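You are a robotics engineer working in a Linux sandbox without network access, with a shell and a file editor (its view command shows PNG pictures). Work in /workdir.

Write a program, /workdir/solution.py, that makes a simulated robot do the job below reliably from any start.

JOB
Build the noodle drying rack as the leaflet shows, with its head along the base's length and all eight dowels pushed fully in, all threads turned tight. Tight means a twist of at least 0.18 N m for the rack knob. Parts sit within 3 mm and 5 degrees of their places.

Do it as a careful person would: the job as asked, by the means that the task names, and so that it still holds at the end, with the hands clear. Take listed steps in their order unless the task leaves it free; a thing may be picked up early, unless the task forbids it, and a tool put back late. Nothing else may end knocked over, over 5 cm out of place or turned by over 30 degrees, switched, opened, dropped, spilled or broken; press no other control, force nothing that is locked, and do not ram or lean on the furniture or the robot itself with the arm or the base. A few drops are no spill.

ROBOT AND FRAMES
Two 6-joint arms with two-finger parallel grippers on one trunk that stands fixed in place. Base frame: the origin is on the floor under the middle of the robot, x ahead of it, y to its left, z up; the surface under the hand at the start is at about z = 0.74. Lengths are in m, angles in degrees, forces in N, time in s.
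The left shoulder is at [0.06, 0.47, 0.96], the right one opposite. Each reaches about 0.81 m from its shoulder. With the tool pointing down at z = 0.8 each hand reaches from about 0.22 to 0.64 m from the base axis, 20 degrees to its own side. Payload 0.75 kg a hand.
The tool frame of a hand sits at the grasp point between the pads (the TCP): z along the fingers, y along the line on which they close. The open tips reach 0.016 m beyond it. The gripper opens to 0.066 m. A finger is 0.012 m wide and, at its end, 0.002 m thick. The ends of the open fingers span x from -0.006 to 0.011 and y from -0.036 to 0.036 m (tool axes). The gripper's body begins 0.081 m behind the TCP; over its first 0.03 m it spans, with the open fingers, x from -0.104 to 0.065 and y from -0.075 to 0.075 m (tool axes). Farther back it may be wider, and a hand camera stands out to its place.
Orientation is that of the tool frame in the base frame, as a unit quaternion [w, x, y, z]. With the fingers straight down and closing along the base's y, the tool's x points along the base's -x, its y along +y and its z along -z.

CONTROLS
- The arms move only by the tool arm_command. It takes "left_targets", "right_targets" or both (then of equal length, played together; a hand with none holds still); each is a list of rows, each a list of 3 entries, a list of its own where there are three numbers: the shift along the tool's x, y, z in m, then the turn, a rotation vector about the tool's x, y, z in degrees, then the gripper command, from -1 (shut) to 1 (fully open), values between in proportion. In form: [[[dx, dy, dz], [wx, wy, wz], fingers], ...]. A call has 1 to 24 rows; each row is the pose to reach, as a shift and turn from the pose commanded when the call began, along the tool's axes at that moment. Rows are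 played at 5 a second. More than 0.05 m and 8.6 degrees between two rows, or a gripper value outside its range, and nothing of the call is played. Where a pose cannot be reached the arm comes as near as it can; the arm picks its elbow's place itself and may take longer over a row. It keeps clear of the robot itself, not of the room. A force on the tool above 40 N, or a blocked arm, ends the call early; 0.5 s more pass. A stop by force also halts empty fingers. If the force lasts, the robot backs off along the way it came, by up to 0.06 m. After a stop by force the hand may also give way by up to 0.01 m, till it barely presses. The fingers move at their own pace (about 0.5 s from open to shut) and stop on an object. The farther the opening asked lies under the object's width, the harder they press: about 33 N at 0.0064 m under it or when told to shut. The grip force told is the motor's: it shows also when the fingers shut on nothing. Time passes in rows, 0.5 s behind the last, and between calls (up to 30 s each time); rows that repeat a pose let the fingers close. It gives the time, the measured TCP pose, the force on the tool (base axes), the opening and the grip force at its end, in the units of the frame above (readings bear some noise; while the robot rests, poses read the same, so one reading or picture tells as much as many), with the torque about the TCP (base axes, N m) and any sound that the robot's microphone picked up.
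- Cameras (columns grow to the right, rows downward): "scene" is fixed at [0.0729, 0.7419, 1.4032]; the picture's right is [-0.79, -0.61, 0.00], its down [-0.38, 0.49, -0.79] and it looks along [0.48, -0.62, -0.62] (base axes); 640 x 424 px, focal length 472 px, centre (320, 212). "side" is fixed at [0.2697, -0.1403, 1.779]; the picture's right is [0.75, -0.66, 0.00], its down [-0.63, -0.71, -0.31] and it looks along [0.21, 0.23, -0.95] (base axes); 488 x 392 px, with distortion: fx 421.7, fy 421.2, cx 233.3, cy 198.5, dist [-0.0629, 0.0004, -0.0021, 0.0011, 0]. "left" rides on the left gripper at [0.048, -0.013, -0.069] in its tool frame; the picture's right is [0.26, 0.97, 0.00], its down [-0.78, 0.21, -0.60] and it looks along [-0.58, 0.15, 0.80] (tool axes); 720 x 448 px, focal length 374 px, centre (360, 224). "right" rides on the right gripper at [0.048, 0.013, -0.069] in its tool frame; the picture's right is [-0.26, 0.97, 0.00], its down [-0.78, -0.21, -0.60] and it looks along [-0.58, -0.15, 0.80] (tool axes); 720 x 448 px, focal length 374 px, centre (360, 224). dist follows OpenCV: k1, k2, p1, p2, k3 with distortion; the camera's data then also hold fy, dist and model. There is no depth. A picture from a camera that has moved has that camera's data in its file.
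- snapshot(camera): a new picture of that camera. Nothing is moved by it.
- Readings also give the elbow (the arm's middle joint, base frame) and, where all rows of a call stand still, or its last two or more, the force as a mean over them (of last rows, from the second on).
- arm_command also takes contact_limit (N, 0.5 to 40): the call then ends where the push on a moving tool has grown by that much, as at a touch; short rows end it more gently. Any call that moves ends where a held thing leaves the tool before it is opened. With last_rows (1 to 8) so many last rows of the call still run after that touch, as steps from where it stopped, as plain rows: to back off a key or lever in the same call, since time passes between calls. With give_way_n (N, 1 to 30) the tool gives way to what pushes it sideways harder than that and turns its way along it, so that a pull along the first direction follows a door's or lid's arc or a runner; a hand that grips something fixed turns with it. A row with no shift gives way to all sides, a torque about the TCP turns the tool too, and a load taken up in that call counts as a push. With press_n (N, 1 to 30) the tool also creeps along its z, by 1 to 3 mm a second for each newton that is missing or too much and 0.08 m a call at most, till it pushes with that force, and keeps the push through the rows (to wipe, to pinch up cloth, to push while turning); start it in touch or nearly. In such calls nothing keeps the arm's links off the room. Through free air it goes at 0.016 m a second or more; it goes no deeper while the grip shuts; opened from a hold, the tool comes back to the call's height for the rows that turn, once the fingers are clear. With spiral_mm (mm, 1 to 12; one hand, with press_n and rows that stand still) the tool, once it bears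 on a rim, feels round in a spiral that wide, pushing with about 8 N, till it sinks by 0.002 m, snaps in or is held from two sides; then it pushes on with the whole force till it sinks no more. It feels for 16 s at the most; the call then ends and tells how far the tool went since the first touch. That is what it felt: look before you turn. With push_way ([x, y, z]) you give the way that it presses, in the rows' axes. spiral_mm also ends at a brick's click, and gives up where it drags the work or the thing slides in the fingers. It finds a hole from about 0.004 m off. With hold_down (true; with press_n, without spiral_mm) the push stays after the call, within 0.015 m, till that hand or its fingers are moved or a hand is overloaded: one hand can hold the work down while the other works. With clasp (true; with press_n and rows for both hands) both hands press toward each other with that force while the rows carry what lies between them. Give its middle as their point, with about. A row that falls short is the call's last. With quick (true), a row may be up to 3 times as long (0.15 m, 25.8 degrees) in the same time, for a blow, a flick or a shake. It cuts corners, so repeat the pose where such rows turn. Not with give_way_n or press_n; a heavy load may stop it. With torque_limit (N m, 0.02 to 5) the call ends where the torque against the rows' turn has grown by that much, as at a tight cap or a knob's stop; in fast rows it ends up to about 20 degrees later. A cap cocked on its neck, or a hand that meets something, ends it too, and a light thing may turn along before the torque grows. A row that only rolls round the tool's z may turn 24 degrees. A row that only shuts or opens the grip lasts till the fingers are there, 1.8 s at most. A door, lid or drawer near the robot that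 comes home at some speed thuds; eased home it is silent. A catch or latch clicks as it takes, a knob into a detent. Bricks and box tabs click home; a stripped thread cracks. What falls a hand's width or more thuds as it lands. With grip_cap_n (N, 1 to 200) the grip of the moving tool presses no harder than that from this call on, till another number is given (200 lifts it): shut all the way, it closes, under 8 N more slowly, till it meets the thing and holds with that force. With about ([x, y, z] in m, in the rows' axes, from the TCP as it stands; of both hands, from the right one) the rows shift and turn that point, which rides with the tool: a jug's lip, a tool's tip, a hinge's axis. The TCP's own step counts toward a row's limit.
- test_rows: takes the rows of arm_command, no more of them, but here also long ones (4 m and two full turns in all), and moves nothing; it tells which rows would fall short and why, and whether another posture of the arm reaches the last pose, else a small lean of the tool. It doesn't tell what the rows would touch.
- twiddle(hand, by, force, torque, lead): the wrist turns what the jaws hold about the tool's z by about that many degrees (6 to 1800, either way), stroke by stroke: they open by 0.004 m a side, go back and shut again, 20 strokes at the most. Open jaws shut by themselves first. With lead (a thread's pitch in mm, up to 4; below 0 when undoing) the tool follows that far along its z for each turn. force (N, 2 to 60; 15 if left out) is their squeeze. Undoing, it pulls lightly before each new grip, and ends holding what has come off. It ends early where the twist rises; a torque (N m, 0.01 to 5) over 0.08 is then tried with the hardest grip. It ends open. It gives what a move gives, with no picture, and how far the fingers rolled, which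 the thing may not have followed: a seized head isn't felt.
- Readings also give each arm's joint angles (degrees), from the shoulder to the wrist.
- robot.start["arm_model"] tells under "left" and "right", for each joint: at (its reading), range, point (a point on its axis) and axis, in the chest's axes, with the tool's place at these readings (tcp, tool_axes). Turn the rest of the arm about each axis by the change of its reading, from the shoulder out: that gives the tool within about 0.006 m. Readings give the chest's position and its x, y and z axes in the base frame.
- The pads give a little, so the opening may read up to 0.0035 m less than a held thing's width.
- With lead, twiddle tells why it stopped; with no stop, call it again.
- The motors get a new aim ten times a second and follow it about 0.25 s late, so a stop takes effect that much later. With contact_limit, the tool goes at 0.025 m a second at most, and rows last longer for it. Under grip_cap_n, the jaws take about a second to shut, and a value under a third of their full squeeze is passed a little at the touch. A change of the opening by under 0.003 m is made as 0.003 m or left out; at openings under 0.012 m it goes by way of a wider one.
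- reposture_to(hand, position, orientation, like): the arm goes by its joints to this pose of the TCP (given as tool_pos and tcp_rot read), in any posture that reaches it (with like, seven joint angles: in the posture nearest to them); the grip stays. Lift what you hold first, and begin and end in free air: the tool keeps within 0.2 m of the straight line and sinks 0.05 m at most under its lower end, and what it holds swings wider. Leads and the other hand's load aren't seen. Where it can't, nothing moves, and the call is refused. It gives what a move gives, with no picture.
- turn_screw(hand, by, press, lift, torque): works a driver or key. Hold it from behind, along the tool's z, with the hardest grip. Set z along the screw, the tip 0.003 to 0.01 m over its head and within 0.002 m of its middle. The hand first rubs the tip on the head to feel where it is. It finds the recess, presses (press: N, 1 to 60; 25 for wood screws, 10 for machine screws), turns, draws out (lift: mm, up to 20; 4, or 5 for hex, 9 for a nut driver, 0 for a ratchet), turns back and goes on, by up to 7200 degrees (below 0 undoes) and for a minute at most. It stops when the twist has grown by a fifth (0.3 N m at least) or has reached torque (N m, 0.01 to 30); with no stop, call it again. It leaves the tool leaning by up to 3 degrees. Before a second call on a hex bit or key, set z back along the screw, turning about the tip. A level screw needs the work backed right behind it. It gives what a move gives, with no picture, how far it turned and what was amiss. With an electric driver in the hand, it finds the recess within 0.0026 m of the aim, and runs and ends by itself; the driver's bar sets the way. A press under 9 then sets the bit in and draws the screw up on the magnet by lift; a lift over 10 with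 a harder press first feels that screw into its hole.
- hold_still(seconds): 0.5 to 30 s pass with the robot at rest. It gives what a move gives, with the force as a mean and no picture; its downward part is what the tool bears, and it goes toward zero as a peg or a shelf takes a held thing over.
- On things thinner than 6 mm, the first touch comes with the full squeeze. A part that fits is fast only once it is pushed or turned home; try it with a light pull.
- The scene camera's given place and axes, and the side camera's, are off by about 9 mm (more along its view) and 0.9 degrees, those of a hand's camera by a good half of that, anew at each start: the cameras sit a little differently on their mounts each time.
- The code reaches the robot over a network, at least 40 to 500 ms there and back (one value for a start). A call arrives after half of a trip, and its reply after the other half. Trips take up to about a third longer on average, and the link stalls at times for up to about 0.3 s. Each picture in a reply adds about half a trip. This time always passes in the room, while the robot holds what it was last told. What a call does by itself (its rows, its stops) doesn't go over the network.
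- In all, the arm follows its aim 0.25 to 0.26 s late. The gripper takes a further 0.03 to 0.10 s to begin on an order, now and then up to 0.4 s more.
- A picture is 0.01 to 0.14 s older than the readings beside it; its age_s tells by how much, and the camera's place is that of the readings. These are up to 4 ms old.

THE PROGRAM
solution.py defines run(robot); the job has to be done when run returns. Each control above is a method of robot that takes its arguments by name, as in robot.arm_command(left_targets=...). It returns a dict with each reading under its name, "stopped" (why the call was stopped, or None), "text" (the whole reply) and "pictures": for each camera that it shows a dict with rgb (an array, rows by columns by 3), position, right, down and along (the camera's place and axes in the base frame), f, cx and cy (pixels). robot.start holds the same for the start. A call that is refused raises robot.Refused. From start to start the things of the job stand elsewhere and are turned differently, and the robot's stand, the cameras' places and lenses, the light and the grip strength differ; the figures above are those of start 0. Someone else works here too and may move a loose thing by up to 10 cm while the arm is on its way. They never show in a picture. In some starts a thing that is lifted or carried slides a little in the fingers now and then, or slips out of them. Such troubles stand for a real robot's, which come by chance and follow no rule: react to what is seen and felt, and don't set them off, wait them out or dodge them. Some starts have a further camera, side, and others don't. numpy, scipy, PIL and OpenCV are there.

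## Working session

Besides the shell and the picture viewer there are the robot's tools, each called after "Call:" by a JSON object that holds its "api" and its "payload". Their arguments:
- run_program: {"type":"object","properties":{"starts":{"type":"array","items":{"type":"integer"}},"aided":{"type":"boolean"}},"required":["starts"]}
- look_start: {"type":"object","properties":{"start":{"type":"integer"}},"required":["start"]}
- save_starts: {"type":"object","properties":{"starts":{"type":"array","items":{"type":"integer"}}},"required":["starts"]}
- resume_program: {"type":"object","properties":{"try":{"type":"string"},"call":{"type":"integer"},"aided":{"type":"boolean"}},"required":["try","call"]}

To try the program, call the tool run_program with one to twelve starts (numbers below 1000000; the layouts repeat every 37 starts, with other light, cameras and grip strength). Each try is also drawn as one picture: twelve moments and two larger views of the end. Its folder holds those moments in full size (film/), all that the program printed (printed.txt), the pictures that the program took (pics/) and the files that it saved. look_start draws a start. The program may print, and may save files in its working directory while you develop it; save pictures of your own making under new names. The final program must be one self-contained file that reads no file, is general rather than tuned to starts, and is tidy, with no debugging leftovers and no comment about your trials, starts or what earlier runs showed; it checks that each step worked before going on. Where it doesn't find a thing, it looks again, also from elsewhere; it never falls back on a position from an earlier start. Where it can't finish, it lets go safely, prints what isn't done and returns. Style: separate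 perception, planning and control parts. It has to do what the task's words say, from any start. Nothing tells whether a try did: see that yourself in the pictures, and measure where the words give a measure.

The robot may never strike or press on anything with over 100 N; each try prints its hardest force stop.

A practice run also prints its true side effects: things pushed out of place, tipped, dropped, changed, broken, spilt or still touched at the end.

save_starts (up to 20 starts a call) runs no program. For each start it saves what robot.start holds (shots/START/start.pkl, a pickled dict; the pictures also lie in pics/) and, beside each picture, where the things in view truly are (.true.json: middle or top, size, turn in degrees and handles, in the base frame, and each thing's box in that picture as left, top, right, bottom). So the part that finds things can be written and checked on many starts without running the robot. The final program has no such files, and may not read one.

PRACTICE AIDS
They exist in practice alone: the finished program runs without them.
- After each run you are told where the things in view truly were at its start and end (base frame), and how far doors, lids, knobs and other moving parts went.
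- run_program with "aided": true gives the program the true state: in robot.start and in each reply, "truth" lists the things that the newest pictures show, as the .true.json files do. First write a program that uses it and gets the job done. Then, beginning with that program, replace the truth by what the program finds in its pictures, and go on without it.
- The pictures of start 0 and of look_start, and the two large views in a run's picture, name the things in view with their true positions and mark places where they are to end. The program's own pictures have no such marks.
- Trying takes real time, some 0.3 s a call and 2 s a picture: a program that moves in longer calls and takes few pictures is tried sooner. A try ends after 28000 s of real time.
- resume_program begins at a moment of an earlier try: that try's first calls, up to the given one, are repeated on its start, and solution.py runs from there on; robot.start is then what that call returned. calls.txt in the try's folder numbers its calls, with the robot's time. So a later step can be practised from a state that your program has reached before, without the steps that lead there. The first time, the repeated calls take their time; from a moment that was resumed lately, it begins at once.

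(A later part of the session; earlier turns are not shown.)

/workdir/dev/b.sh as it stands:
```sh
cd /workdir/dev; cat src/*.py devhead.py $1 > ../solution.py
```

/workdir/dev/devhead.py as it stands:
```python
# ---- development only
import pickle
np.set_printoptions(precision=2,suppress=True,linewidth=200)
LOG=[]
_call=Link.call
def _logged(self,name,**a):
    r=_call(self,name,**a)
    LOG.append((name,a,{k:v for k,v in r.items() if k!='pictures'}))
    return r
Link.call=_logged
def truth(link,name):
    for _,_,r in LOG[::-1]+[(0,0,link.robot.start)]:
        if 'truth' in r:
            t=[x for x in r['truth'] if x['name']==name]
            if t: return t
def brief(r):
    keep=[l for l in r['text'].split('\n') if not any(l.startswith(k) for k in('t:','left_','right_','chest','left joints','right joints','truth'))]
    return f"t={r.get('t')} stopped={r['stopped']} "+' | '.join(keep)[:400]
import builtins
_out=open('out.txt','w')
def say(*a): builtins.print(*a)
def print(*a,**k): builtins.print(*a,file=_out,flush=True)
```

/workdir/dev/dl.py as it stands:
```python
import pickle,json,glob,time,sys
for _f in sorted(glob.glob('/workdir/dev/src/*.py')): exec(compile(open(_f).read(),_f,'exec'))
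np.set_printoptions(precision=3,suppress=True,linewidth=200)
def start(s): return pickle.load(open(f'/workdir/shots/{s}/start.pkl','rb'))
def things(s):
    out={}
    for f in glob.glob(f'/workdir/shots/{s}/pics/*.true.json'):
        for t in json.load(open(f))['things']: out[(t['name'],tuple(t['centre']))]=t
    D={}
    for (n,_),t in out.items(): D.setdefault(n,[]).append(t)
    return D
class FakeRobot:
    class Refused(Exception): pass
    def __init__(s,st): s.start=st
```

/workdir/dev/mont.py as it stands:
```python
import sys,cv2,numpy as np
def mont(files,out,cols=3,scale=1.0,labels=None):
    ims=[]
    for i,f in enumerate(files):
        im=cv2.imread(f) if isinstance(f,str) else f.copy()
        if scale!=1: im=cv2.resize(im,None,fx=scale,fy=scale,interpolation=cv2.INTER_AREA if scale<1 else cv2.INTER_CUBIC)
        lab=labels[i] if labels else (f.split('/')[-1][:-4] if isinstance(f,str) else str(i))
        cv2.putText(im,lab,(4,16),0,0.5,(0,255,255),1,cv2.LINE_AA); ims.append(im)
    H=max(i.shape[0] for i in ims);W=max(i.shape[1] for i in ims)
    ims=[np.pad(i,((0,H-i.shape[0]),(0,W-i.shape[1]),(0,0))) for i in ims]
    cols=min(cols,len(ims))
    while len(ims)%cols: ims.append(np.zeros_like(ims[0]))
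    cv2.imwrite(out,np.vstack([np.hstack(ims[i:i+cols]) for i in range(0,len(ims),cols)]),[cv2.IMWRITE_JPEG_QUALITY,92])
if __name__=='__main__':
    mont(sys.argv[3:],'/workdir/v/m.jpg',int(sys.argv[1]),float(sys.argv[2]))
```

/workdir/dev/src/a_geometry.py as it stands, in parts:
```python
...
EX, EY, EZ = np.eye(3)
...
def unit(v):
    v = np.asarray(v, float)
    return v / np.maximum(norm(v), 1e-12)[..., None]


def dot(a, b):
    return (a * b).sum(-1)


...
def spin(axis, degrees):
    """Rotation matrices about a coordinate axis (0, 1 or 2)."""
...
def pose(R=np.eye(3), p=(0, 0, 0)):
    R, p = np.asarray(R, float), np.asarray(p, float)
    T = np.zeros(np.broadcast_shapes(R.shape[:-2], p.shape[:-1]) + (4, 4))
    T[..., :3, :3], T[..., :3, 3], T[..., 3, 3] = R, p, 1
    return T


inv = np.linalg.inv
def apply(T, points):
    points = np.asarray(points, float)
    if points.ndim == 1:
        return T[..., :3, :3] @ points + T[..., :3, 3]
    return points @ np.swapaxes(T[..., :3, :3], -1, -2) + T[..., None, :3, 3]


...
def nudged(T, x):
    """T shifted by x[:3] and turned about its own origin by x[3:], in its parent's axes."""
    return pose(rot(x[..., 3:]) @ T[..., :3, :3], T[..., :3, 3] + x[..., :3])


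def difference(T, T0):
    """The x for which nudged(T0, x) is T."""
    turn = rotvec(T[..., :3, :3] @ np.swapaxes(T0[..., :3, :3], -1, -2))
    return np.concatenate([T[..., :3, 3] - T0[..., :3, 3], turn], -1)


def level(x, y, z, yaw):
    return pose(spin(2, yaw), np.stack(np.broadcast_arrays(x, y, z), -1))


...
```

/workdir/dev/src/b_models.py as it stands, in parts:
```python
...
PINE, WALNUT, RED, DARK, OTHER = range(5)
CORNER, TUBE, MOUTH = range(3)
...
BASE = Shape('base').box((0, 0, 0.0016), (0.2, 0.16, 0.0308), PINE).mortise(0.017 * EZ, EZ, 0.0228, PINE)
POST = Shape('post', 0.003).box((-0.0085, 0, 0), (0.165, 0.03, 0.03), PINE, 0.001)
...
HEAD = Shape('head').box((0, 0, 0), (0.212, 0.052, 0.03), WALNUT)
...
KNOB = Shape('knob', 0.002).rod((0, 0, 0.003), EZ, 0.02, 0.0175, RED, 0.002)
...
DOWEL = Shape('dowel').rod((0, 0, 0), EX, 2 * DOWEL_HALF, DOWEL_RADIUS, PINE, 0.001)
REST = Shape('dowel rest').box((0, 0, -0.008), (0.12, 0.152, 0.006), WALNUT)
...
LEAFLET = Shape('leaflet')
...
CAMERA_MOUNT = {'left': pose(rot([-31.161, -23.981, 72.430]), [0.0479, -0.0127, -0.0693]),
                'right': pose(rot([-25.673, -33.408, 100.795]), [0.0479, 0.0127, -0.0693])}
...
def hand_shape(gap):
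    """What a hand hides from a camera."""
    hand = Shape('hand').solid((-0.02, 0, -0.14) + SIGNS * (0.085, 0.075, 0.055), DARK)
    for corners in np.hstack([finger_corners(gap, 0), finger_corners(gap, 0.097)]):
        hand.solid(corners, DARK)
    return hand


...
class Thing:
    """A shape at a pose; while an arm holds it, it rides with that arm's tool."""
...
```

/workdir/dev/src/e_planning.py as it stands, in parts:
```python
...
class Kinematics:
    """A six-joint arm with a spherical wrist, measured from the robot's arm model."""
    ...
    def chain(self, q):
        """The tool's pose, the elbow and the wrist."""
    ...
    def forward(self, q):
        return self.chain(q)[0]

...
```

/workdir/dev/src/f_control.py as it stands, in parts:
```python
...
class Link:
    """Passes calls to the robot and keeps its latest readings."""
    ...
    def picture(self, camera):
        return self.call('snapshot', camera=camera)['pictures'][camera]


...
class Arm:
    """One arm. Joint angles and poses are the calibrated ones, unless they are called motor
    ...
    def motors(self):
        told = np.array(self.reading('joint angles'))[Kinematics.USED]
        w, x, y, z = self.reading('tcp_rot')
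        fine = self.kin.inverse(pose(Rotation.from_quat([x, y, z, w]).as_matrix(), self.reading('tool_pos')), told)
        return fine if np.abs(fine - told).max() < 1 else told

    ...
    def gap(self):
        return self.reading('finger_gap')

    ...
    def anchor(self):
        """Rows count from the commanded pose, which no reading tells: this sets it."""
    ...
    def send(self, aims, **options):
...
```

Call:
{"api": "run_program", "payload": {"starts": [2], "aided": true}}

```text
start 2: the program ran to its end; ended at 152 s after 102 calls; force stops 0; side effects: none; picture: runs/023_start2/film.png
truly, at the start (base frame, m): rack base middle [0.461, -0.064, 0.757], turned 95.0 degrees; rack post middle [0.321, 0.312, 0.755], turned 72.0 degrees; rack head middle [0.332, -0.299, 0.755], turned 14.0 degrees; dowel middle [0.522, 0.271, 0.764], turned -97.0 degrees; dowel middle [0.56, 0.266, 0.764], turned -97.0 degrees; dowel middle [0.598, 0.262, 0.764], turned -97.0 degrees; dowel middle [0.636, 0.257, 0.764], turned -97.0 degrees; dowel middle [0.432, -0.281, 0.764], turned -100.0 degrees; dowel middle [0.471, -0.288, 0.764], turned -100.0 degrees; dowel middle [0.508, -0.294, 0.764], turned -100.0 degrees; dowel middle [0.546, -0.3, 0.764], turned -100.0 degrees; rack knob middle [0.356, 0.11, 0.753], turned 171.0 degrees; dowel rest middle [0.489, -0.291, 0.751], turned -100.0 degrees; dowel rest middle [0.578, 0.264, 0.751], turned -97.0 degrees; leaflet middle [0.706, -0.067, 0.873], turned -84.0 degrees
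truly, at the end (base frame, m): rack base middle [0.461, -0.064, 0.757], turned 95.0 degrees; rack post middle [0.321, 0.312, 0.755], turned 72.0 degrees; rack head middle [0.332, -0.299, 0.755], turned 14.0 degrees; dowel middle [0.522, 0.271, 0.764], turned -97.0 degrees; dowel middle [0.56, 0.266, 0.764], turned -97.0 degrees; dowel middle [0.598, 0.262, 0.764], turned -97.0 degrees; dowel middle [0.636, 0.257, 0.764], turned -97.0 degrees; dowel middle [0.432, -0.281, 0.764], turned -100.0 degrees; dowel middle [0.471, -0.288, 0.764], turned -100.0 degrees; dowel middle [0.508, -0.294, 0.764], turned -100.0 degrees; dowel middle [0.546, -0.3, 0.764], turned -100.0 degrees; rack knob middle [0.356, 0.11, 0.753], turned 171.0 degrees; dowel rest middle [0.489, -0.291, 0.751], turned -100.0 degrees; dowel rest middle [0.578, 0.264, 0.751], turned -97.0 degrees; leaflet middle [0.706, -0.067, 0.873], turned -84.0 degrees
```

```bash
cat /workdir/runs/023_start2/out.txt
```

```text
1 row [ 0.14 -0.23 -0.65  0.24  0.02  0.17] [0.1  0.12 0.18 0.12 0.15 0.23] [0.44 0.85 0.35 0.08 0.1  0.17]
1+4 [ 0.15 -0.24 -0.63  0.12  0.02  0.17] [0.1  0.13 0.17 0.15 0.18 0.25] [0.64 0.53 0.44 0.09 0.12 0.15]
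4 sub [ 0.13 -0.14 -0.81  0.12  0.2   0.24] [0.06 0.06 0.11 0.15 0.12 0.22] [0.33 0.49 0.58 0.15 0.08 0.16]
4 sub+4 [ 0.11 -0.2  -0.68  0.17  0.12  0.22] [0.1  0.13 0.21 0.17 0.21 0.17] [0.47 0.33 0.41 0.11 0.13 0.11]
big [ 0.16 -0.27 -0.93  0.4   0.51  0.24] [0.11 0.15 0.25 0.14 0.23 0.21] [0.73 0.69 0.67 0.18 0.07 0.11]
big+4 [ 0.31 -0.15 -0.84  0.17  0.15  0.35] [0.18 0.18 0.33 0.17 0.25 0.28] [1.19 1.05 0.72 0.18 0.11 0.14]
tiny [ 0.11 -0.17 -0.61  0.2   0.01  0.11] [0.07 0.08 0.15 0.13 0.15 0.17] [0.32 0.46 0.46 0.13 0.1  0.12]
[[-0.02 -0.28 -0.51  0.33 -0.09 -0.16]
 [-0.03 -0.32 -0.44  0.33 -0.12 -0.16]
 [-0.04 -0.34 -0.42  0.34 -0.12 -0.18]
 [-0.05 -0.36 -0.37  0.35 -0.15 -0.19]
 [-0.07 -0.31 -0.48  0.38  0.01 -0.24]
 [-0.09 -0.34 -0.39  0.39 -0.04 -0.26]
 [-0.03 -0.35 -0.37  0.18 -0.02  0.01]
 [-0.04 -0.37 -0.34  0.19 -0.03 -0.  ]
 [-0.06 -0.4  -0.32  0.19 -0.04 -0.02]
 [-0.07 -0.42 -0.29  0.2  -0.04 -0.03]]
```

```bash
cd /workdir/dev && cat > e2.py <<'E'
def run(robot):
    link=Link(robot); a=Arm(link,'left'); a.anchor(); out=[]
    q0=np.array([30.,10,100,-10,60,20]); d=np.array([1,1,-1,1,1,1.])
    a.send([q0-5*d,q0-5*d,q0-5*d,q0,q0,q0])
    for i in range(30):
        a.send([a.aim+(.3 if i<16 else 0)*d]*(1 if i<16 else 3)); out.append((a.aim,a.motors(),link.picture('left')))
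    pickle.dump(out,open('log.pkl','wb'))
E
sh b.sh e2.py; cat > t3.py <<'E'
from dl import *
np.set_printoptions(precision=2,suppress=True,linewidth=200)
out=pickle.load(open(sys.argv[1]+'/log.pkl','rb')); kin=Kinematics(start(2),'left')
def cam(p): return pose(np.c_[p['right'],p['down'],p['along']],p['position'])
def pred(T0,T1,uv,p):
    r=np.c_[(uv-[p['cx'],p['cy']])/p['f'],np.ones(len(uv))]@T0[:3,:3].T; X=T0[:3,3]+r*((0.765-T0[2,3])/r[:,2:]); Y=apply(inv(T1),X); return Y[:,:2]/Y[:,2:]*p['f']+[p['cx'],p['cy']]-uv
g=[cv2.cvtColor(o[2]['rgb'],cv2.COLOR_RGB2GRAY) for o in out]
for i in range(len(out)-1):
    m=np.zeros_like(g[i]); m[20:200,200:600]=1
    P=cv2.goodFeaturesToTrack(g[i],40,.05,8,mask=m); P2,ok,_=cv2.calcOpticalFlowPyrLK(g[i],g[i+1],P,None); uv=P[:,0]; fl=(P2-P)[:,0]
    rd=pred(cam(out[i][2]),cam(out[i+1][2]),uv,out[i][2]); M=CAMERA_MOUNT['left']
    rq=pred(kin.forward(out[i][1])@M,kin.forward(out[i+1][1])@M,uv,out[i][2])
    print(i,'flow',np.median(fl,0),'cam',np.median(rd,0),'joints',np.median(rq,0),out[i+1][0]-out[i+1][1])
E
```

```text
(no output)
```

Call:
{"api": "run_program", "payload": {"starts": [2]}}

```text
start 2: the program ran to its end; ended at 41 s after 62 calls; force stops 0; side effects: none; picture: runs/024_start2/film.png
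truly, at the start (base frame, m): rack base middle [0.461, -0.064, 0.757], turned 95.0 degrees; rack post middle [0.321, 0.312, 0.755], turned 72.0 degrees; rack head middle [0.332, -0.299, 0.755], turned 14.0 degrees; dowel middle [0.522, 0.271, 0.764], turned -97.0 degrees; dowel middle [0.56, 0.266, 0.764], turned -97.0 degrees; dowel middle [0.598, 0.262, 0.764], turned -97.0 degrees; dowel middle [0.636, 0.257, 0.764], turned -97.0 degrees; dowel middle [0.432, -0.281, 0.764], turned -100.0 degrees; dowel middle [0.471, -0.288, 0.764], turned -100.0 degrees; dowel middle [0.508, -0.294, 0.764], turned -100.0 degrees; dowel middle [0.546, -0.3, 0.764], turned -100.0 degrees; rack knob middle [0.356, 0.11, 0.753], turned 171.0 degrees; dowel rest middle [0.489, -0.291, 0.751], turned -100.0 degrees; dowel rest middle [0.578, 0.264, 0.751], turned -97.0 degrees; leaflet middle [0.706, -0.067, 0.873], turned -84.0 degrees
truly, at the end (base frame, m): rack base middle [0.461, -0.064, 0.757], turned 95.0 degrees; rack post middle [0.321, 0.312, 0.755], turned 72.0 degrees; rack head middle [0.332, -0.299, 0.755], turned 14.0 degrees; dowel middle [0.522, 0.271, 0.764], turned -97.0 degrees; dowel middle [0.56, 0.266, 0.764], turned -97.0 degrees; dowel middle [0.598, 0.262, 0.764], turned -97.0 degrees; dowel middle [0.636, 0.257, 0.764], turned -97.0 degrees; dowel middle [0.432, -0.281, 0.764], turned -100.0 degrees; dowel middle [0.471, -0.288, 0.764], turned -100.0 degrees; dowel middle [0.508, -0.294, 0.764], turned -100.0 degrees; dowel middle [0.546, -0.3, 0.764], turned -100.0 degrees; rack knob middle [0.356, 0.11, 0.753], turned 171.0 degrees; dowel rest middle [0.578, 0.264, 0.751], turned -97.0 degrees; dowel rest middle [0.489, -0.291, 0.751], turned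 -100.0 degrees; leaflet middle [0.706, -0.067, 0.873], turned -84.0 degrees
```

```bash
cd /workdir/dev && python3 t3.py ../runs/024_start2
```

```text
0 flow [3.15 3.62] cam [3.3  3.19] joints [3.9  3.97] [ 0.13 -0.01 -1.06  0.25  0.37  0.06]
1 flow [6.12 4.42] cam [6.17 4.84] joints [5.43 4.95] [ 0.11 -0.05 -1.07  0.13  0.38  0.24]
2 flow [3.87 1.7 ] cam [4.17 1.39] joints [4.01 1.25] [ 0.19 -0.19 -0.85  0.14  0.43  0.  ]
3 flow [5.05 3.84] cam [4.87 4.25] joints [5.67 3.71] [ 0.23  0.01 -0.92 -0.07  0.44  0.4 ]
4 flow [4.03 4.89] cam [4.2  5.16] joints [3.71 4.32] [ 0.24 -0.09 -0.81 -0.08  0.32  0.33]
5 flow [3.36 3.92] cam [3.67 3.85] joints [3.41 4.87] [ 0.32 -0.21 -0.67 -0.16  0.11  0.49]
6 flow [3.13 1.06] cam [3.1  1.14] joints [3.43 1.06] [ 0.26  0.15 -1.04  0.15  0.51  0.17]
7 flow [5.52 5.13] cam [6.02 5.65] joints [5.51 5.59] [ 0.16 -0.09 -0.82  0.08  0.33  0.26]
8 flow [3.96 5.94] cam [4.23 6.1 ] joints [4.85 5.15] [ 0.16 -0.1  -0.84 -0.05  0.33  0.33]
9 flow [3.72 1.97] cam [3.42 1.72] joints [3.06 2.97] [ 0.21 -0.24 -0.51 -0.07  0.04  0.09]
10 flow [4.61 2.43] cam [4.85 3.06] joints [4.72 2.56] [ 0.08 -0.18 -0.61  0.2   0.25  0.2 ]
11 flow [3.09 5.43] cam [2.8  5.32] joints [3.28 5.49] [ 0.04 -0.19 -0.65  0.19  0.21 -0.05]
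12 flow [4.4  3.74] cam [4.61 3.61] joints [4.37 3.33] [ 0.18 -0.25 -0.61  0.09  0.33  0.25]
13 flow [3.12 4.76] cam [3.28 4.86] joints [3.23 4.91] [ 0.13 -0.2  -0.73  0.14  0.41 -0.05]
14 flow [3.7  4.45] cam [4.   4.71] joints [3.81 4.95] [ 0.14 -0.21 -0.55  0.03  0.07  0.17]
15 flow [ 0.49 -0.4 ] cam [ 0.45 -0.39] joints [ 1.09 -0.18] [ 0.16 -0.23 -0.48 -0.08  0.1   0.23]
16 flow [ 0.41 -0.31] cam [ 0.56 -0.4 ] joints [ 0.08 -0.88] [ 0.14 -0.17 -0.53 -0.02  0.17  0.18]
17 flow [ 0.37 -0.15] cam [-0.04 -0.24] joints [ 0.28 -0.19] [ 0.13 -0.2  -0.46 -0.02  0.14  0.17]
18 flow [ 0.48 -0.2 ] cam [ 0.36 -0.11] joints [ 0.28 -0.11] [ 0.11 -0.23 -0.41 -0.02  0.12  0.16]
19 flow [0.28 0.01] cam [ 0.16 -0.07] joints [ 0.15 -0.11] [ 0.11 -0.26 -0.38 -0.02  0.11  0.16]
20 flow [0.11 0.1 ] cam [ 0.32 -0.05] joints [0.43 0.17] [ 0.07 -0.3  -0.35 -0.02  0.12  0.12]
21 flow [ 0.2  -0.12] cam [ 0.11 -0.14] joints [ 0.16 -0.11] [ 0.07 -0.32 -0.32 -0.02  0.11  0.12]
22 flow [0.03 0.05] cam [-0.01  0.06] joints [0.07 0.53] [ 0.09 -0.39 -0.21 -0.08 -0.03  0.17]
23 flow [0.05 0.01] cam [0.12 0.09] joints [0.26 0.01] [ 0.09 -0.4  -0.22 -0.09 -0.    0.28]
24 flow [-0.01  0.12] cam [0.15 0.01] joints [0.14 0.  ] [ 0.08 -0.41 -0.21 -0.09 -0.01  0.27]
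25 flow [-0.03  0.11] cam [0.09 0.11] joints [0.15 0.08] [ 0.07 -0.42 -0.2  -0.09  0.    0.26]
26 flow [-0.05  0.1 ] cam [-0.    0.13] joints [0.01 0.08] [ 0.07 -0.43 -0.21 -0.09  0.02  0.26]
27 flow [0.06 0.08] cam [0.11 0.18] joints [0.15 0.08] [ 0.05 -0.45 -0.21 -0.08  0.03  0.24]
28 flow [-0.11  0.17] cam [-0.01  0.09] joints [-0.    0.12] [ 0.05 -0.43 -0.23 -0.08  0.04  0.23]
```

```bash
cd /workdir/dev && cat > t4.py <<'E'
from dl import *
D=pickle.load(open('/tmp/D.pkl','rb')); K={h:Kinematics(start(0),h) for h in('left','right')}
F=[]
for s,h,m,aim,way,O in D:
    T,e,w=K[h].chain(m); out=spin(2,K[h].sense*m[0])@EX; F.append([(e-K[h].shoulder)@out,(w-e)@out,(T[:3,3]-w)@out])
F=np.array(F); L=np.array([d[3]-d[2] for d in D]); W=np.array([d[4] for d in D]); one=np.ones(len(D))
for j,cols in((1,[0,1,2]),(2,[1,2]),(4,[2])):
    X=np.c_[one,F[:,cols]]; X=np.c_[X,X*W[:,j:j+1]]; b=np.linalg.lstsq(X,L[:,j],rcond=None)[0]; print(j,b,(L[:,j]-X@b).std())
    X=np.c_[F[:,cols],W[:,j],(F[:,cols]@[2.25,1.4,.45][3-len(cols):])*W[:,j]]; b=np.linalg.lstsq(X,L[:,j],rcond=None)[0]; r=L[:,j]-X@b; print(' ',b,r.std())
    S=np.array([d[0] for d in D]); print('  half by start',[np.mean((r*W[:,j])[S==s]).round(2) for s in np.unique(S)]); print('  mid by start',[np.mean((r)[S==s]).round(2) for s in np.unique(S)])
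for j in(0,3,5): print(j,np.mean(L[:,j]*W[:,j]),L[:,j].mean())
E
python3 t4.py | sed 's/np.float64//g'; cat > t5.py <<'E'
import pickle,cv2
from mont import mont
I=[]
for s in(2,5,30):
    LOG,pics,moves,st=pickle.load(open(f'../runs/022_start{s}/log.pkl','rb'))
    I+=[pics[k][2]['rgb'][:,:,::-1].copy() for k in(0,2,3,4,6,8,9,11)]
mont(I,'/workdir/v/m.jpg',4,.47)
E
python3 t5.py
```

```text
1 [ 0.549 -3.384 -4.335 -2.389  0.723  1.798  0.259 -0.294] 0.23404219343156635
  [-3.429 -2.333 -2.101  0.499  0.733] 0.23751499482080504
  half by start [(-0.02), (-0.05), (0.02), (0.03), (-0.01), (0.02), (0.02), (-0.02)]
  mid by start [(0.09), (-0.06), (0.08), (0.04), (-0.12), (-0.01), (-0.03), (0.03)]
2 [-1.153  2.804  1.352  1.339 -3.528 -0.5  ] 0.36041359475494894
  [-1.154  0.463  0.398 -0.19 ] 0.3656222974807305
  half by start [(0.02), (-0.11), (0.02), (0.07), (-0.1), (-0.07), (0.16), (0.01)]
  mid by start [(-0.02), (0.05), (-0.04), (-0.01), (0.12), (0.04), (-0.06), (-0.09)]
4 [ 0.011 -0.981  0.133  0.203] 0.2562514112313951
  [-0.871  0.136  0.343] 0.25631108216209597
  half by start [(0.02), (0.0), (0.03), (0.01), (-0.07), (-0.05), (0.07), (-0.02)]
  mid by start [(-0.03), (-0.02), (0.02), (-0.03), (-0.03), (0.02), (0.04), (0.09)]
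0 0.15299715729492888 -0.02195893537208282
3 0.18425284181045878 0.05373607080337639
5 0.12992293382508543 -0.042762467015006606
```

View /workdir/v/m.jpg

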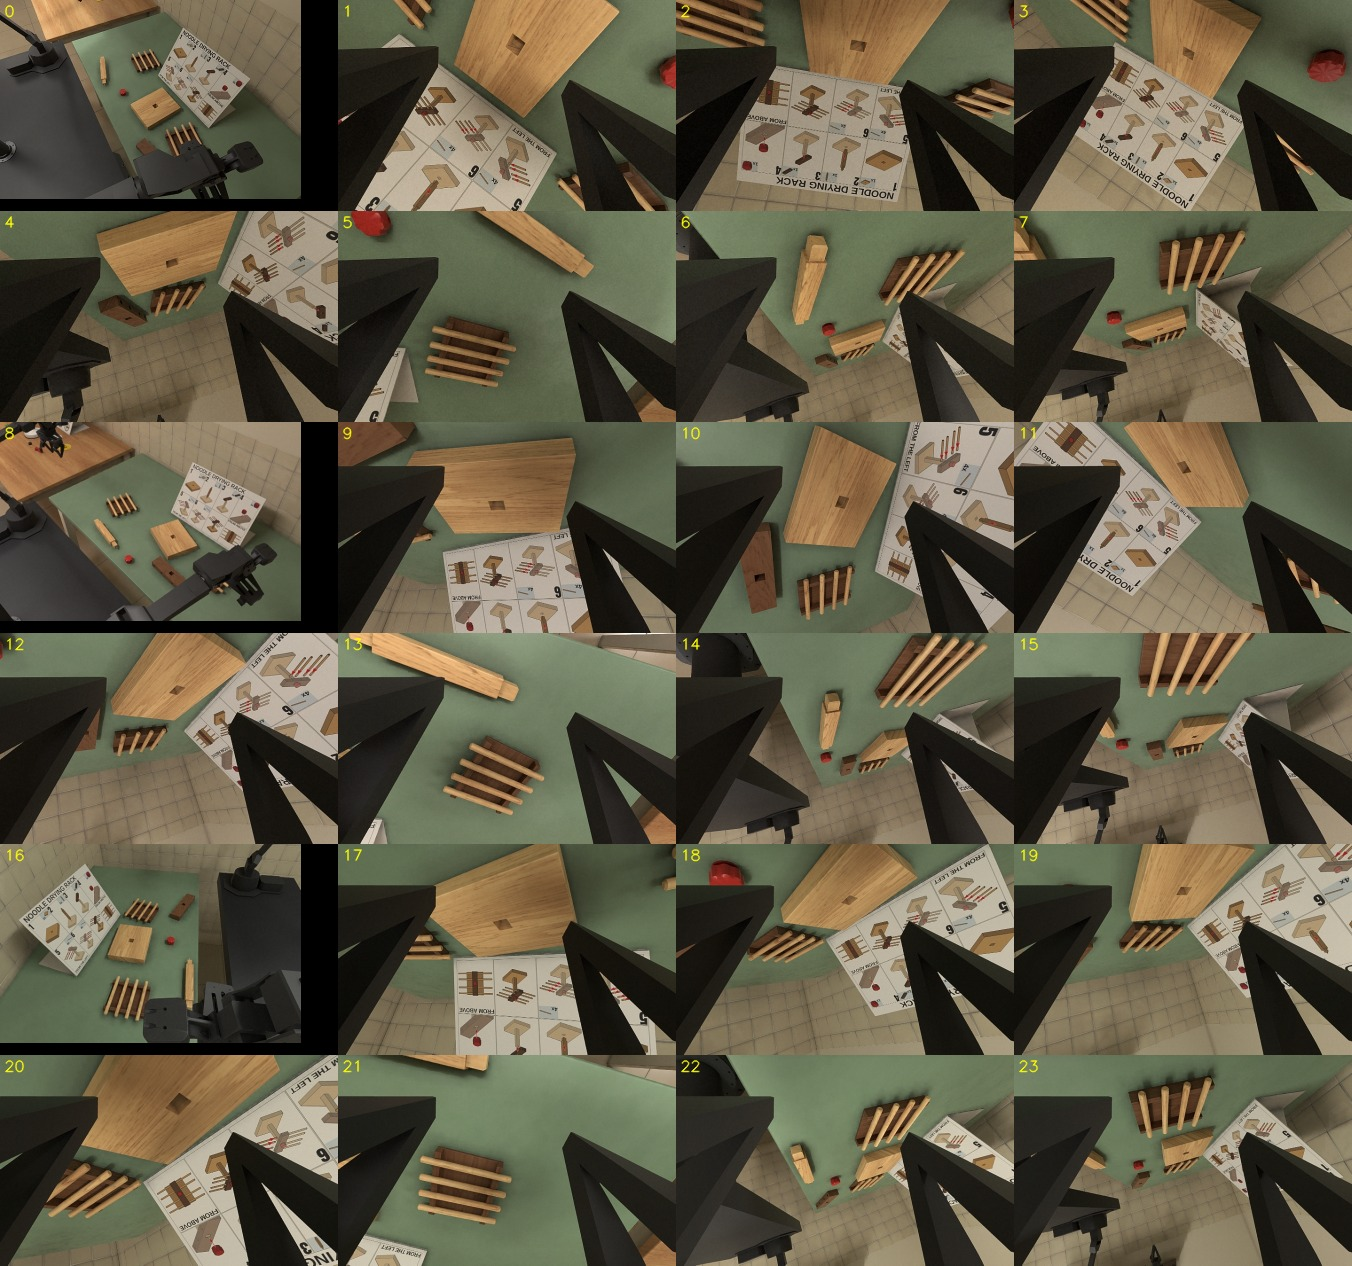

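```bash
cd /workdir/dev && cat > src/c_vision.py <<'E'
# ================================================================================ perception

TABLE, WOOD = 4, 5
OUTLINE, CREASE, SHADOWED = range(3)


def soft(x):
    """A smooth step from 0 to 1."""
    return 0.5 + 0.5 * np.tanh(x / 2)


def materials(rgb):
    """How much each colour looks like PINE, WALNUT, RED, DARK, TABLE and any WOOD."""
    L = np.log(rgb + 8)
    warm, yellow, bright = L[..., 0] - L[..., 1], L[..., 1] - L[..., 2], rgb.max(-1)
    table = soft((0.15 * yellow - 0.053 - warm) / 0.015) * soft((yellow - 0.1) / 0.02) * soft((bright - 36) / 4)
    red = soft((warm - yellow - 0.25) / 0.04)
    wood = soft((warm - 0.165) / 0.015) * soft((yellow - 0.2) / 0.02) * (1 - red)
    pine = soft((yellow - warm - 0.08) / 0.03)
    dark = soft((55 - bright) / 5) * soft((0.15 - warm) / 0.02) * (1 - table)
    return np.stack([wood * pine, wood * (1 - pine), red, dark, table, wood], -1)


class Camera:
    """Takes pictures and evens out the camera's colour cast by the green of the table."""

    def __init__(self, link, name):
        self.link, self.name, self.casts = link, name, []

    def view(self, arm=None):
        picture = self.link.picture(self.name)
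        sample = np.log(cv2.blur(picture['rgb'].astype(np.float32), (5, 5))[::4, ::4].reshape(-1, 3) + 8)
        green = sample[(sample[:, 0] < sample[:, 1] - 0.03) & (sample[:, 2] < sample[:, 1] - 0.11)
                       & (sample[:, 1] > 4.2)]
        if len(green) > 0.08 * len(sample):
            self.casts.append(np.median(green - green[:, 1:2], 0) - (-0.125, 0, -0.22))
        return View(picture, np.median(self.casts or [np.zeros(3)], 0), arm)


class View:
    """A picture with its camera's pose. A hand camera's pose comes from its arm."""

    def __init__(self, picture, cast, arm):
        rgb, self.f = picture['rgb'], picture['f']
        self.centre = np.array([picture['cx'], picture['cy']]) - 0.5
        if 'dist' in picture:
            K = np.array([[self.f, 0, self.centre[0]], [0, self.f, self.centre[1]], [0, 0, 1]])
            given = K.copy()
            given[1, 1] = picture['fy']
            rgb = cv2.undistort(rgb, given, np.array(picture['dist'], float), None, K)
        self.rgb = np.maximum((rgb + 8.0) * np.exp(-cast) - 8, 0).astype(np.float32)
        self.size = np.array(rgb.shape[1::-1])
        self.arm, self.blurs = arm, {}
        if arm is None:
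            axes = Rotation.from_matrix(np.c_[picture['right'], picture['down'], picture['along']])
            self.T = pose(axes.as_matrix(), picture['position'])
        else:
            self.motors, self.hand = arm.motors(), hand_shape(arm.gap())
            self.relocate()

    def relocate(self):
        self.T = self.arm.kin.forward(self.motors + self.arm.offsets) @ self.arm.mount

    def own_hand(self):
        return [(self.hand, self.T @ inv(self.arm.mount))] if self.arm else []

    def project(self, points):
        local = (points - self.T[:3, 3]) @ self.T[:3, :3]
        return self.centre + self.f * local[..., :2] / np.maximum(local[..., 2:], 1e-3)

    def rays(self, uv):
        return np.c_[(uv - self.centre) / self.f, np.ones(len(uv))] @ self.T[:3, :3].T

    def within(self, uv, border=3):
        return ((uv > border) & (uv < self.size - 1 - border)).all(-1)

    def sample(self, uv, image=None):
        uv = uv.astype(np.float32)
        return cv2.remap(self.rgb if image is None else image, uv[..., 0], uv[..., 1], cv2.INTER_LINEAR,
                         borderMode=cv2.BORDER_REPLICATE)

    def material_map(self, material, blur=0.0):
        if not self.blurs:
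            maps = materials(cv2.GaussianBlur(self.rgb, (0, 0), 0.8))
            self.blurs = {(i, 0.0): maps[..., i].astype(np.float32) for i in range(maps.shape[-1])}
        sharp = self.blurs[material, 0.0]
        return cv2.GaussianBlur(sharp, (0, 0), blur) if blur else sharp


def cast(scene, origin, rays):
    """How far each ray runs till it meets one of the (shape, pose) pairs, and the material met."""
    nearest, met = np.full(len(rays), np.inf), np.full(len(rays), -1)
    for shape, T in scene:
        t, material = shape.cast((origin - T[:3, 3]) @ T[:3, :3], rays @ T[:3, :3])
        nearer = t < nearest
        nearest[nearer], met[nearer] = t[nearer], material[nearer]
    return nearest, met


def visible_edges(view, shape, T, scene, border=3):
    """The edge points that the view should show: their places, their outward normals in the
    picture, what kind of edge each makes there, their material and the material beyond."""
    E, eye = shape.edges, view.T[:3, 3]
    E = np.vstack([E, E[E[:, 13] == TUBE] * np.r_[np.ones(12), -1, 1, 1]])
    points, (along, n1, n2) = apply(T, E[:, :3]), (E[:, i:i + 3] @ T[:3, :3].T for i in (3, 6, 9))
    rounding, kind, material = E[:, 12], E[:, 13], E[:, 14].astype(int)
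    back = unit(eye - points)
    facing1, facing2 = dot(n1, back), dot(n2, back)
    outward = unit(np.cross(along, back))
    outward *= np.select([kind == TUBE, kind == MOUTH], [np.sign(rounding), np.sign(dot(outward, n2))],
                         np.sign(dot(outward, n1 + n2) + 1e-9))[:, None]
    crease = (kind == CORNER) & (facing1 > 0.12) & (facing2 > 0.12)
    points = points + np.abs(rounding)[:, None] * np.where(crease[:, None], unit(n1 + n2), outward)
    shown = crease | (kind == TUBE) | np.where(kind == MOUTH, facing1 > 0.25, facing1 * facing2 < 0)
    uv, depth = view.project(points), (points - eye) @ view.T[:3, 2]
    shown &= view.within(uv, border) & (depth > 0.02) & (np.abs(dot(along, back)) < 0.985)
    points, uv, depth = points[shown], uv[shown], depth[shown]
    normals = unit(view.project(points + 1e-4 * along[shown]) - uv)[:, ::-1] * (-1, 1)
    normals *= np.sign(dot(normals, view.project(points + 1e-4 * outward[shown]) - uv))[:, None]
    scene = scene + view.own_hand()
    inner = cast(scene, eye, view.rays(uv - 2 * normals))
    outer = cast(scene, eye, view.rays(uv + 2.5 * normals))
    material, kind = material[shown], kind[shown]
    free = (inner[0] > depth - 0.012) & (outer[0] > depth - 0.012) & (inner[1] == material)
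    mode = np.select([kind == MOUTH, crease[shown] | (outer[1] == material)], [SHADOWED, CREASE], OUTLINE)
    return points[free], normals[free], mode[free], material[free], outer[1][free]


def find_edges(view, uv, normals, mode, material, beyond, reach):
    """How far along its normal the best matching edge lies from each point, and how sure that is."""
    rows, tangents = np.arange(len(uv)), normals[:, None, ::-1] * (-1, 1)

    def profiles(steps):
        return sum(view.sample(uv[:, None] + steps[..., None] * normals[:, None] + side * tangents)
                   for side in (-1.5, 0, 1.5)) / 3

    def inner(values):
        return (values[:, 1:-7] + values[:, 2:-6]) / 2

    def outer(values):
        return (values[:, 6:-2] + values[:, 7:-1]) / 2

    step = max(1.0, reach / 12)
    steps = np.arange(-np.ceil(reach / step) - 4, np.ceil(reach / step) + 5) * step
    colours = profiles(steps[None])
    looks, L = materials(colours), np.log(colours + 8)
    own = looks[rows, :, np.where((material == RED) | np.isin(beyond, (PINE, WALNUT)) & (mode == OUTLINE),
                                  material, WOOD)]
    change = L[:, 5:-3] - L[:, 3:-5]
    strength = np.sqrt(change.mean(-1) ** 2 + 6 * (change[..., 0] - change[..., 1]) ** 2
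                       + 2 * (change[..., 1] - change[..., 2]) ** 2)
    darker = inner(L.mean(-1)) - outer(L.mean(-1))
    unhidden = 1 - outer(looks[..., DARK]) * (beyond != DARK)[:, None]
    score = strength / (strength + 0.12) * np.choose(mode[:, None], [
        np.clip(inner(own) - outer(own), 0, 1) * unhidden,
        inner(own) * outer(own) * np.clip(np.abs(darker) / 0.15, 0, 1) * (reach <= 4),
        inner(own) * np.clip(darker / 0.25, 0, 1) * (change.mean(-1) < 0)])
    best = (score * np.exp(-0.5 * (steps[4:-4] / reach) ** 2)).argmax(1)
    fine = steps[4:-4][best, None] + np.arange(-8, 9) * step / 2
    colours = profiles(fine)
    slope = dot(colours[:, 2:] - colours[:, :-2], unit(colours[:, 12:15].mean(1) - colours[:, 2:5].mean(1))[:, None])
    peak = slope[:, 4:-4].argmax(1) + 4
    weights = np.clip(slope - slope[rows, peak, None] / 2, 1e-6, None) * (np.abs(np.arange(15) - peak[:, None]) <= 3)
    return dot(weights, fine[:, 1:-1]) / weights.sum(1), score[rows, best]


def doubt(metres, degrees, axes=np.eye(3)):
    """A covariance for nudges of a pose, from standard deviations along and about some axes."""
    R = np.kron(np.eye(2), axes)
    return R @ np.diag(np.r_[np.broadcast_to(metres, 3), np.broadcast_to(degrees, 3)] ** 2) @ R.T


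class Body:
    """A thing's pose while it is being fitted: what was expected and what the pictures say."""

    def __init__(self, shape, expected, covariance):
        self.shape, self.expected, self.information = shape, expected, inv(covariance)
        self.T, self.covariance = expected, covariance
        self.matched = self.shown = 0

    def confirmed(self, least=12, share=0.55):
        return self.matched >= max(least, share * self.shown)


def fit(views, bodies, scenery=(), reaches=(12, 12, 6, 4, 3, 3)):
    """Moves the bodies till their edges lie on those in the pictures. The first view is the
    reference; the others may give a little, as two arms never quite agree."""
    givers = [Body(None, view.T, doubt(0.002, 0.3) * (1 if i else 1e-6)) for i, view in enumerate(views)]
    unknowns = givers + list(bodies)
    for reach in reaches:
        scene = [(body.shape, body.T) for body in bodies] + list(scenery)
        matches = []
        for (i, view), (j, body) in product(enumerate(views), enumerate(bodies, len(views))):
            points, normals, mode, *kinds = visible_edges(view, body.shape, body.T, scene)
            if len(points):
                uv = view.project(points)
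                offset, sureness = find_edges(view, uv, normals, mode, *kinds, reach)
                weight = np.clip((sureness - 0.15) / 0.4, 0, 1) * np.where(mode == CREASE, 0.3, 1)
                matches.append((i, j, apply(inv(body.T), points), uv + normals * offset[:, None], normals,
                                weight, mode != CREASE))
        for scale in np.maximum(reach / np.arange(3, 7), 0.7):
            H, g = np.zeros((len(unknowns), 6, len(unknowns), 6)), np.zeros((len(unknowns), 6))
            for i, unknown in enumerate(unknowns):
                H[i, :, i] = unknown.information
                g[i] = unknown.information @ difference(unknown.expected, unknown.T)
                unknown.matched = unknown.shown = 0
            for i, j, local, found, normals, weight, telling in matches:
                view, body = views[i], unknowns[j]
                points = apply(body.T, local)
                seen = apply(inv(view.T), points)
                miss = dot(found - view.project(points), normals)
                push = (np.c_[normals, -dot(normals, seen[:, :2]) / seen[:, 2]] * view.f / seen[:, 2:]) @ view.T[:3, :3].T
                J = {k: sign * np.c_[push, np.radians(np.cross(points - T[:3, 3], push))]
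                     for k, sign, T in ((i, -1, view.T), (j, 1, body.T))}
                robust = weight / (1 + (miss / scale) ** 2) ** 2 / (2 * scale) ** 2
                for a in J:
                    g[a] += J[a].T @ (robust * miss)
                    for b in J:
                        H[a, :, b] += (J[a].T * robust) @ J[b]
                body.matched += (telling & (weight > 0.2) & (np.abs(miss) < 1.5)).sum()
                body.shown += telling.sum()
            covariance = inv(H.reshape(g.size, g.size))
            for i, (unknown, x) in enumerate(zip(unknowns, (covariance @ g.ravel()).reshape(-1, 6))):
                unknown.T, unknown.covariance = nudged(unknown.T, x), covariance[6 * i:6 * i + 6, 6 * i:6 * i + 6]
            for view, giver in zip(views, givers):
                view.T = giver.T
    for view, giver in zip(views, givers):
        view.T = giver.expected
    return matches


def search(views, shape, expected, covariance, scenery=()):
    """A rough pose, within the given doubt, at which the shape's outline suits the pictures."""
    random = np.random.default_rng(0)
    mean, spread, information = np.zeros(6), covariance, inv(covariance)
    for blur in (10, 7, 5, 3.5, 2.5, 2):
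        T = nudged(expected, mean)
        tries = random.multivariate_normal(mean, spread, 1200, method='eigh')
        poses = nudged(expected, tries)
        score = -0.15 * dot(tries @ information, tries)
        for view in views:
            points, normals, mode, material, beyond = visible_edges(view, shape, T, [(shape, T), *scenery], -60)
            for look, chosen in ((material[:1], (material == RED) | np.isin(beyond, (PINE, WALNUT))),
                                 ([WOOD], (material != RED) & ~np.isin(beyond, (PINE, WALNUT)))):
                k = np.flatnonzero(chosen & (mode == OUTLINE))[::1 + len(points) // 100]
                if len(k):
                    uv = view.project(apply(poses, apply(inv(T), points[k])))
                    image = view.material_map(look[0], blur / 2)
                    beside = view.sample(uv + blur * normals[k], image + 0.7 * view.material_map(DARK, blur / 2))
                    step = view.sample(uv - blur * normals[k], image) - beside
                    score += (np.maximum(step, 0) * view.within(uv)).sum(1)
        elite = tries[np.argsort(-score)[:25]]
        mean, spread = elite[:8].mean(0), 1.5 * np.cov(elite.T) + 0.002 * covariance
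    return nudged(expected, mean)


E
cat > dv.py <<'E'
from dl import *
from mont import mont
class ReplayLink:
    def __init__(s,st): s.robot=FakeRobot(st); s.readings=st; s.pic=None
    def picture(s,c): return s.pic
def load022(s):
    LOG,pics,moves,st=pickle.load(open(f'/workdir/runs/022_start{s}/log.pkl','rb'))
    link=ReplayLink(st); A={h:Arm(link,h) for h in('left','right')}; C={c:Camera(link,c) for c in('left','right','scene','side')}; V=[]
    for tag,c,p,r in pics:
        link.pic=p; link.readings=r; v=C[c].view(A.get(c)); v.tag=tag; v.name=c; V.append(v)
    return A,V,C
def true_things(s):
    D=things(s); out=[]
    for n,sh,off in(('rack base',BASE,90),('rack post',POST,180),('rack head',HEAD,90),('rack knob',KNOB,0),('dowel',DOWEL,0),('dowel rest',REST,0),('leaflet',LEAFLET,90)):
        for t in D.get(n,[]):
            T=level(*t['centre'],t['yaw']+off)
            if sh is LEAFLET: T=T@pose(p=(-.096,0,-.133))
            out.append(Thing(sh,T))
    return out
def draw(view,bodies,scenery=(),scale=1.5,reach=3):
    im=cv2.resize(np.clip(view.rgb,0,255).astype(np.uint8)[:,:,::-1],None,fx=scale,fy=scale,interpolation=cv2.INTER_CUBIC)
    scene=[(b.shape,b.T) for b in bodies]+list(scenery)
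    for b in bodies:
        P,N,mode,*k=visible_edges(view,b.shape,b.T,scene)
        if not len(P): continue
        uv=view.project(P); off,sure=find_edges(view,uv,N,mode,*k,reach)
        for p,o,su,m in zip(uv,off,sure,mode):
            c=(255,0,0) if su<.23 else (0,0,255) if abs(o)>1.5 else [(0,255,0),(0,255,255),(255,255,0)][m]
            cv2.circle(im,tuple(((p+0.5)*scale*16-8).astype(int)),18,c,-1,cv2.LINE_AA,4)
    return im
E
cat > t6.py <<'E'
from dv import *
I=[]
for s in map(int,sys.argv[1:]):
    A,V,C=load022(s); base=true_things(s)[0]; row=[]
    for v in V:
        if v.tag!='cal': continue
        t=time.time(); arm=base.T[:3,3]-v.T[:3,3]; M=np.eye(6); M[:3,3:]=np.radians(np.cross(np.eye(3),arm)).T
        cov=M@doubt(.015,3)@M.T
        b=Body(BASE,base.T,cov); b.T=search([v],BASE,base.T,cov); t1=time.time()-t; fit([v],[b],reaches=(24,12,12,6,4,3,3)); row.append(f'{b.matched}/{b.shown}')
        I.append(draw(v,[b],scale=1))
    print(s,*row,round(t1,2),round(time.time()-t,2))
mont(I[:12],'/workdir/v/m.jpg',3,.62)
E
python3 t6.py 2 0 1 3 5 8 24 30
```

```text
2 136/136 146/146 106/113 137/137 174/178 126/128 190/190 170/175 175/208 128/155 157/185 118/147 0.07 0.1
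0 139/139 140/140 151/155 178/178 169/171 147/147 142/145 148/150 160/166 88/128 119/119 142/143 0.07 0.1
1 144/146 160/162 153/155 166/166 153/155 163/163 130/145 157/157 110/111 130/163 162/163 142/161 0.06 0.09
3 141/144 189/189 135/140 146/146 165/172 116/118 139/143 175/177 124/130 133/167 115/134 159/175 0.06 0.1
5 174/180 207/208 148/150 158/165 177/177 206/208 121/125 180/191 153/156 198/207 109/114 169/171 0.07 0.1
8 131/135 165/168 169/172 144/144 156/158 134/135 102/155 199/200 159/167 166/167 147/148 160/160 0.06 0.09
24 155/158 137/138 124/178 122/139 102/111 165/175 157/162 123/126 133/137 195/196 199/203 155/160 0.06 0.09
30 123/137 161/165 151/154 195/197 115/123 168/173 182/183 189/198 92/92 198/198 145/148 200/201 0.05 0.09
```

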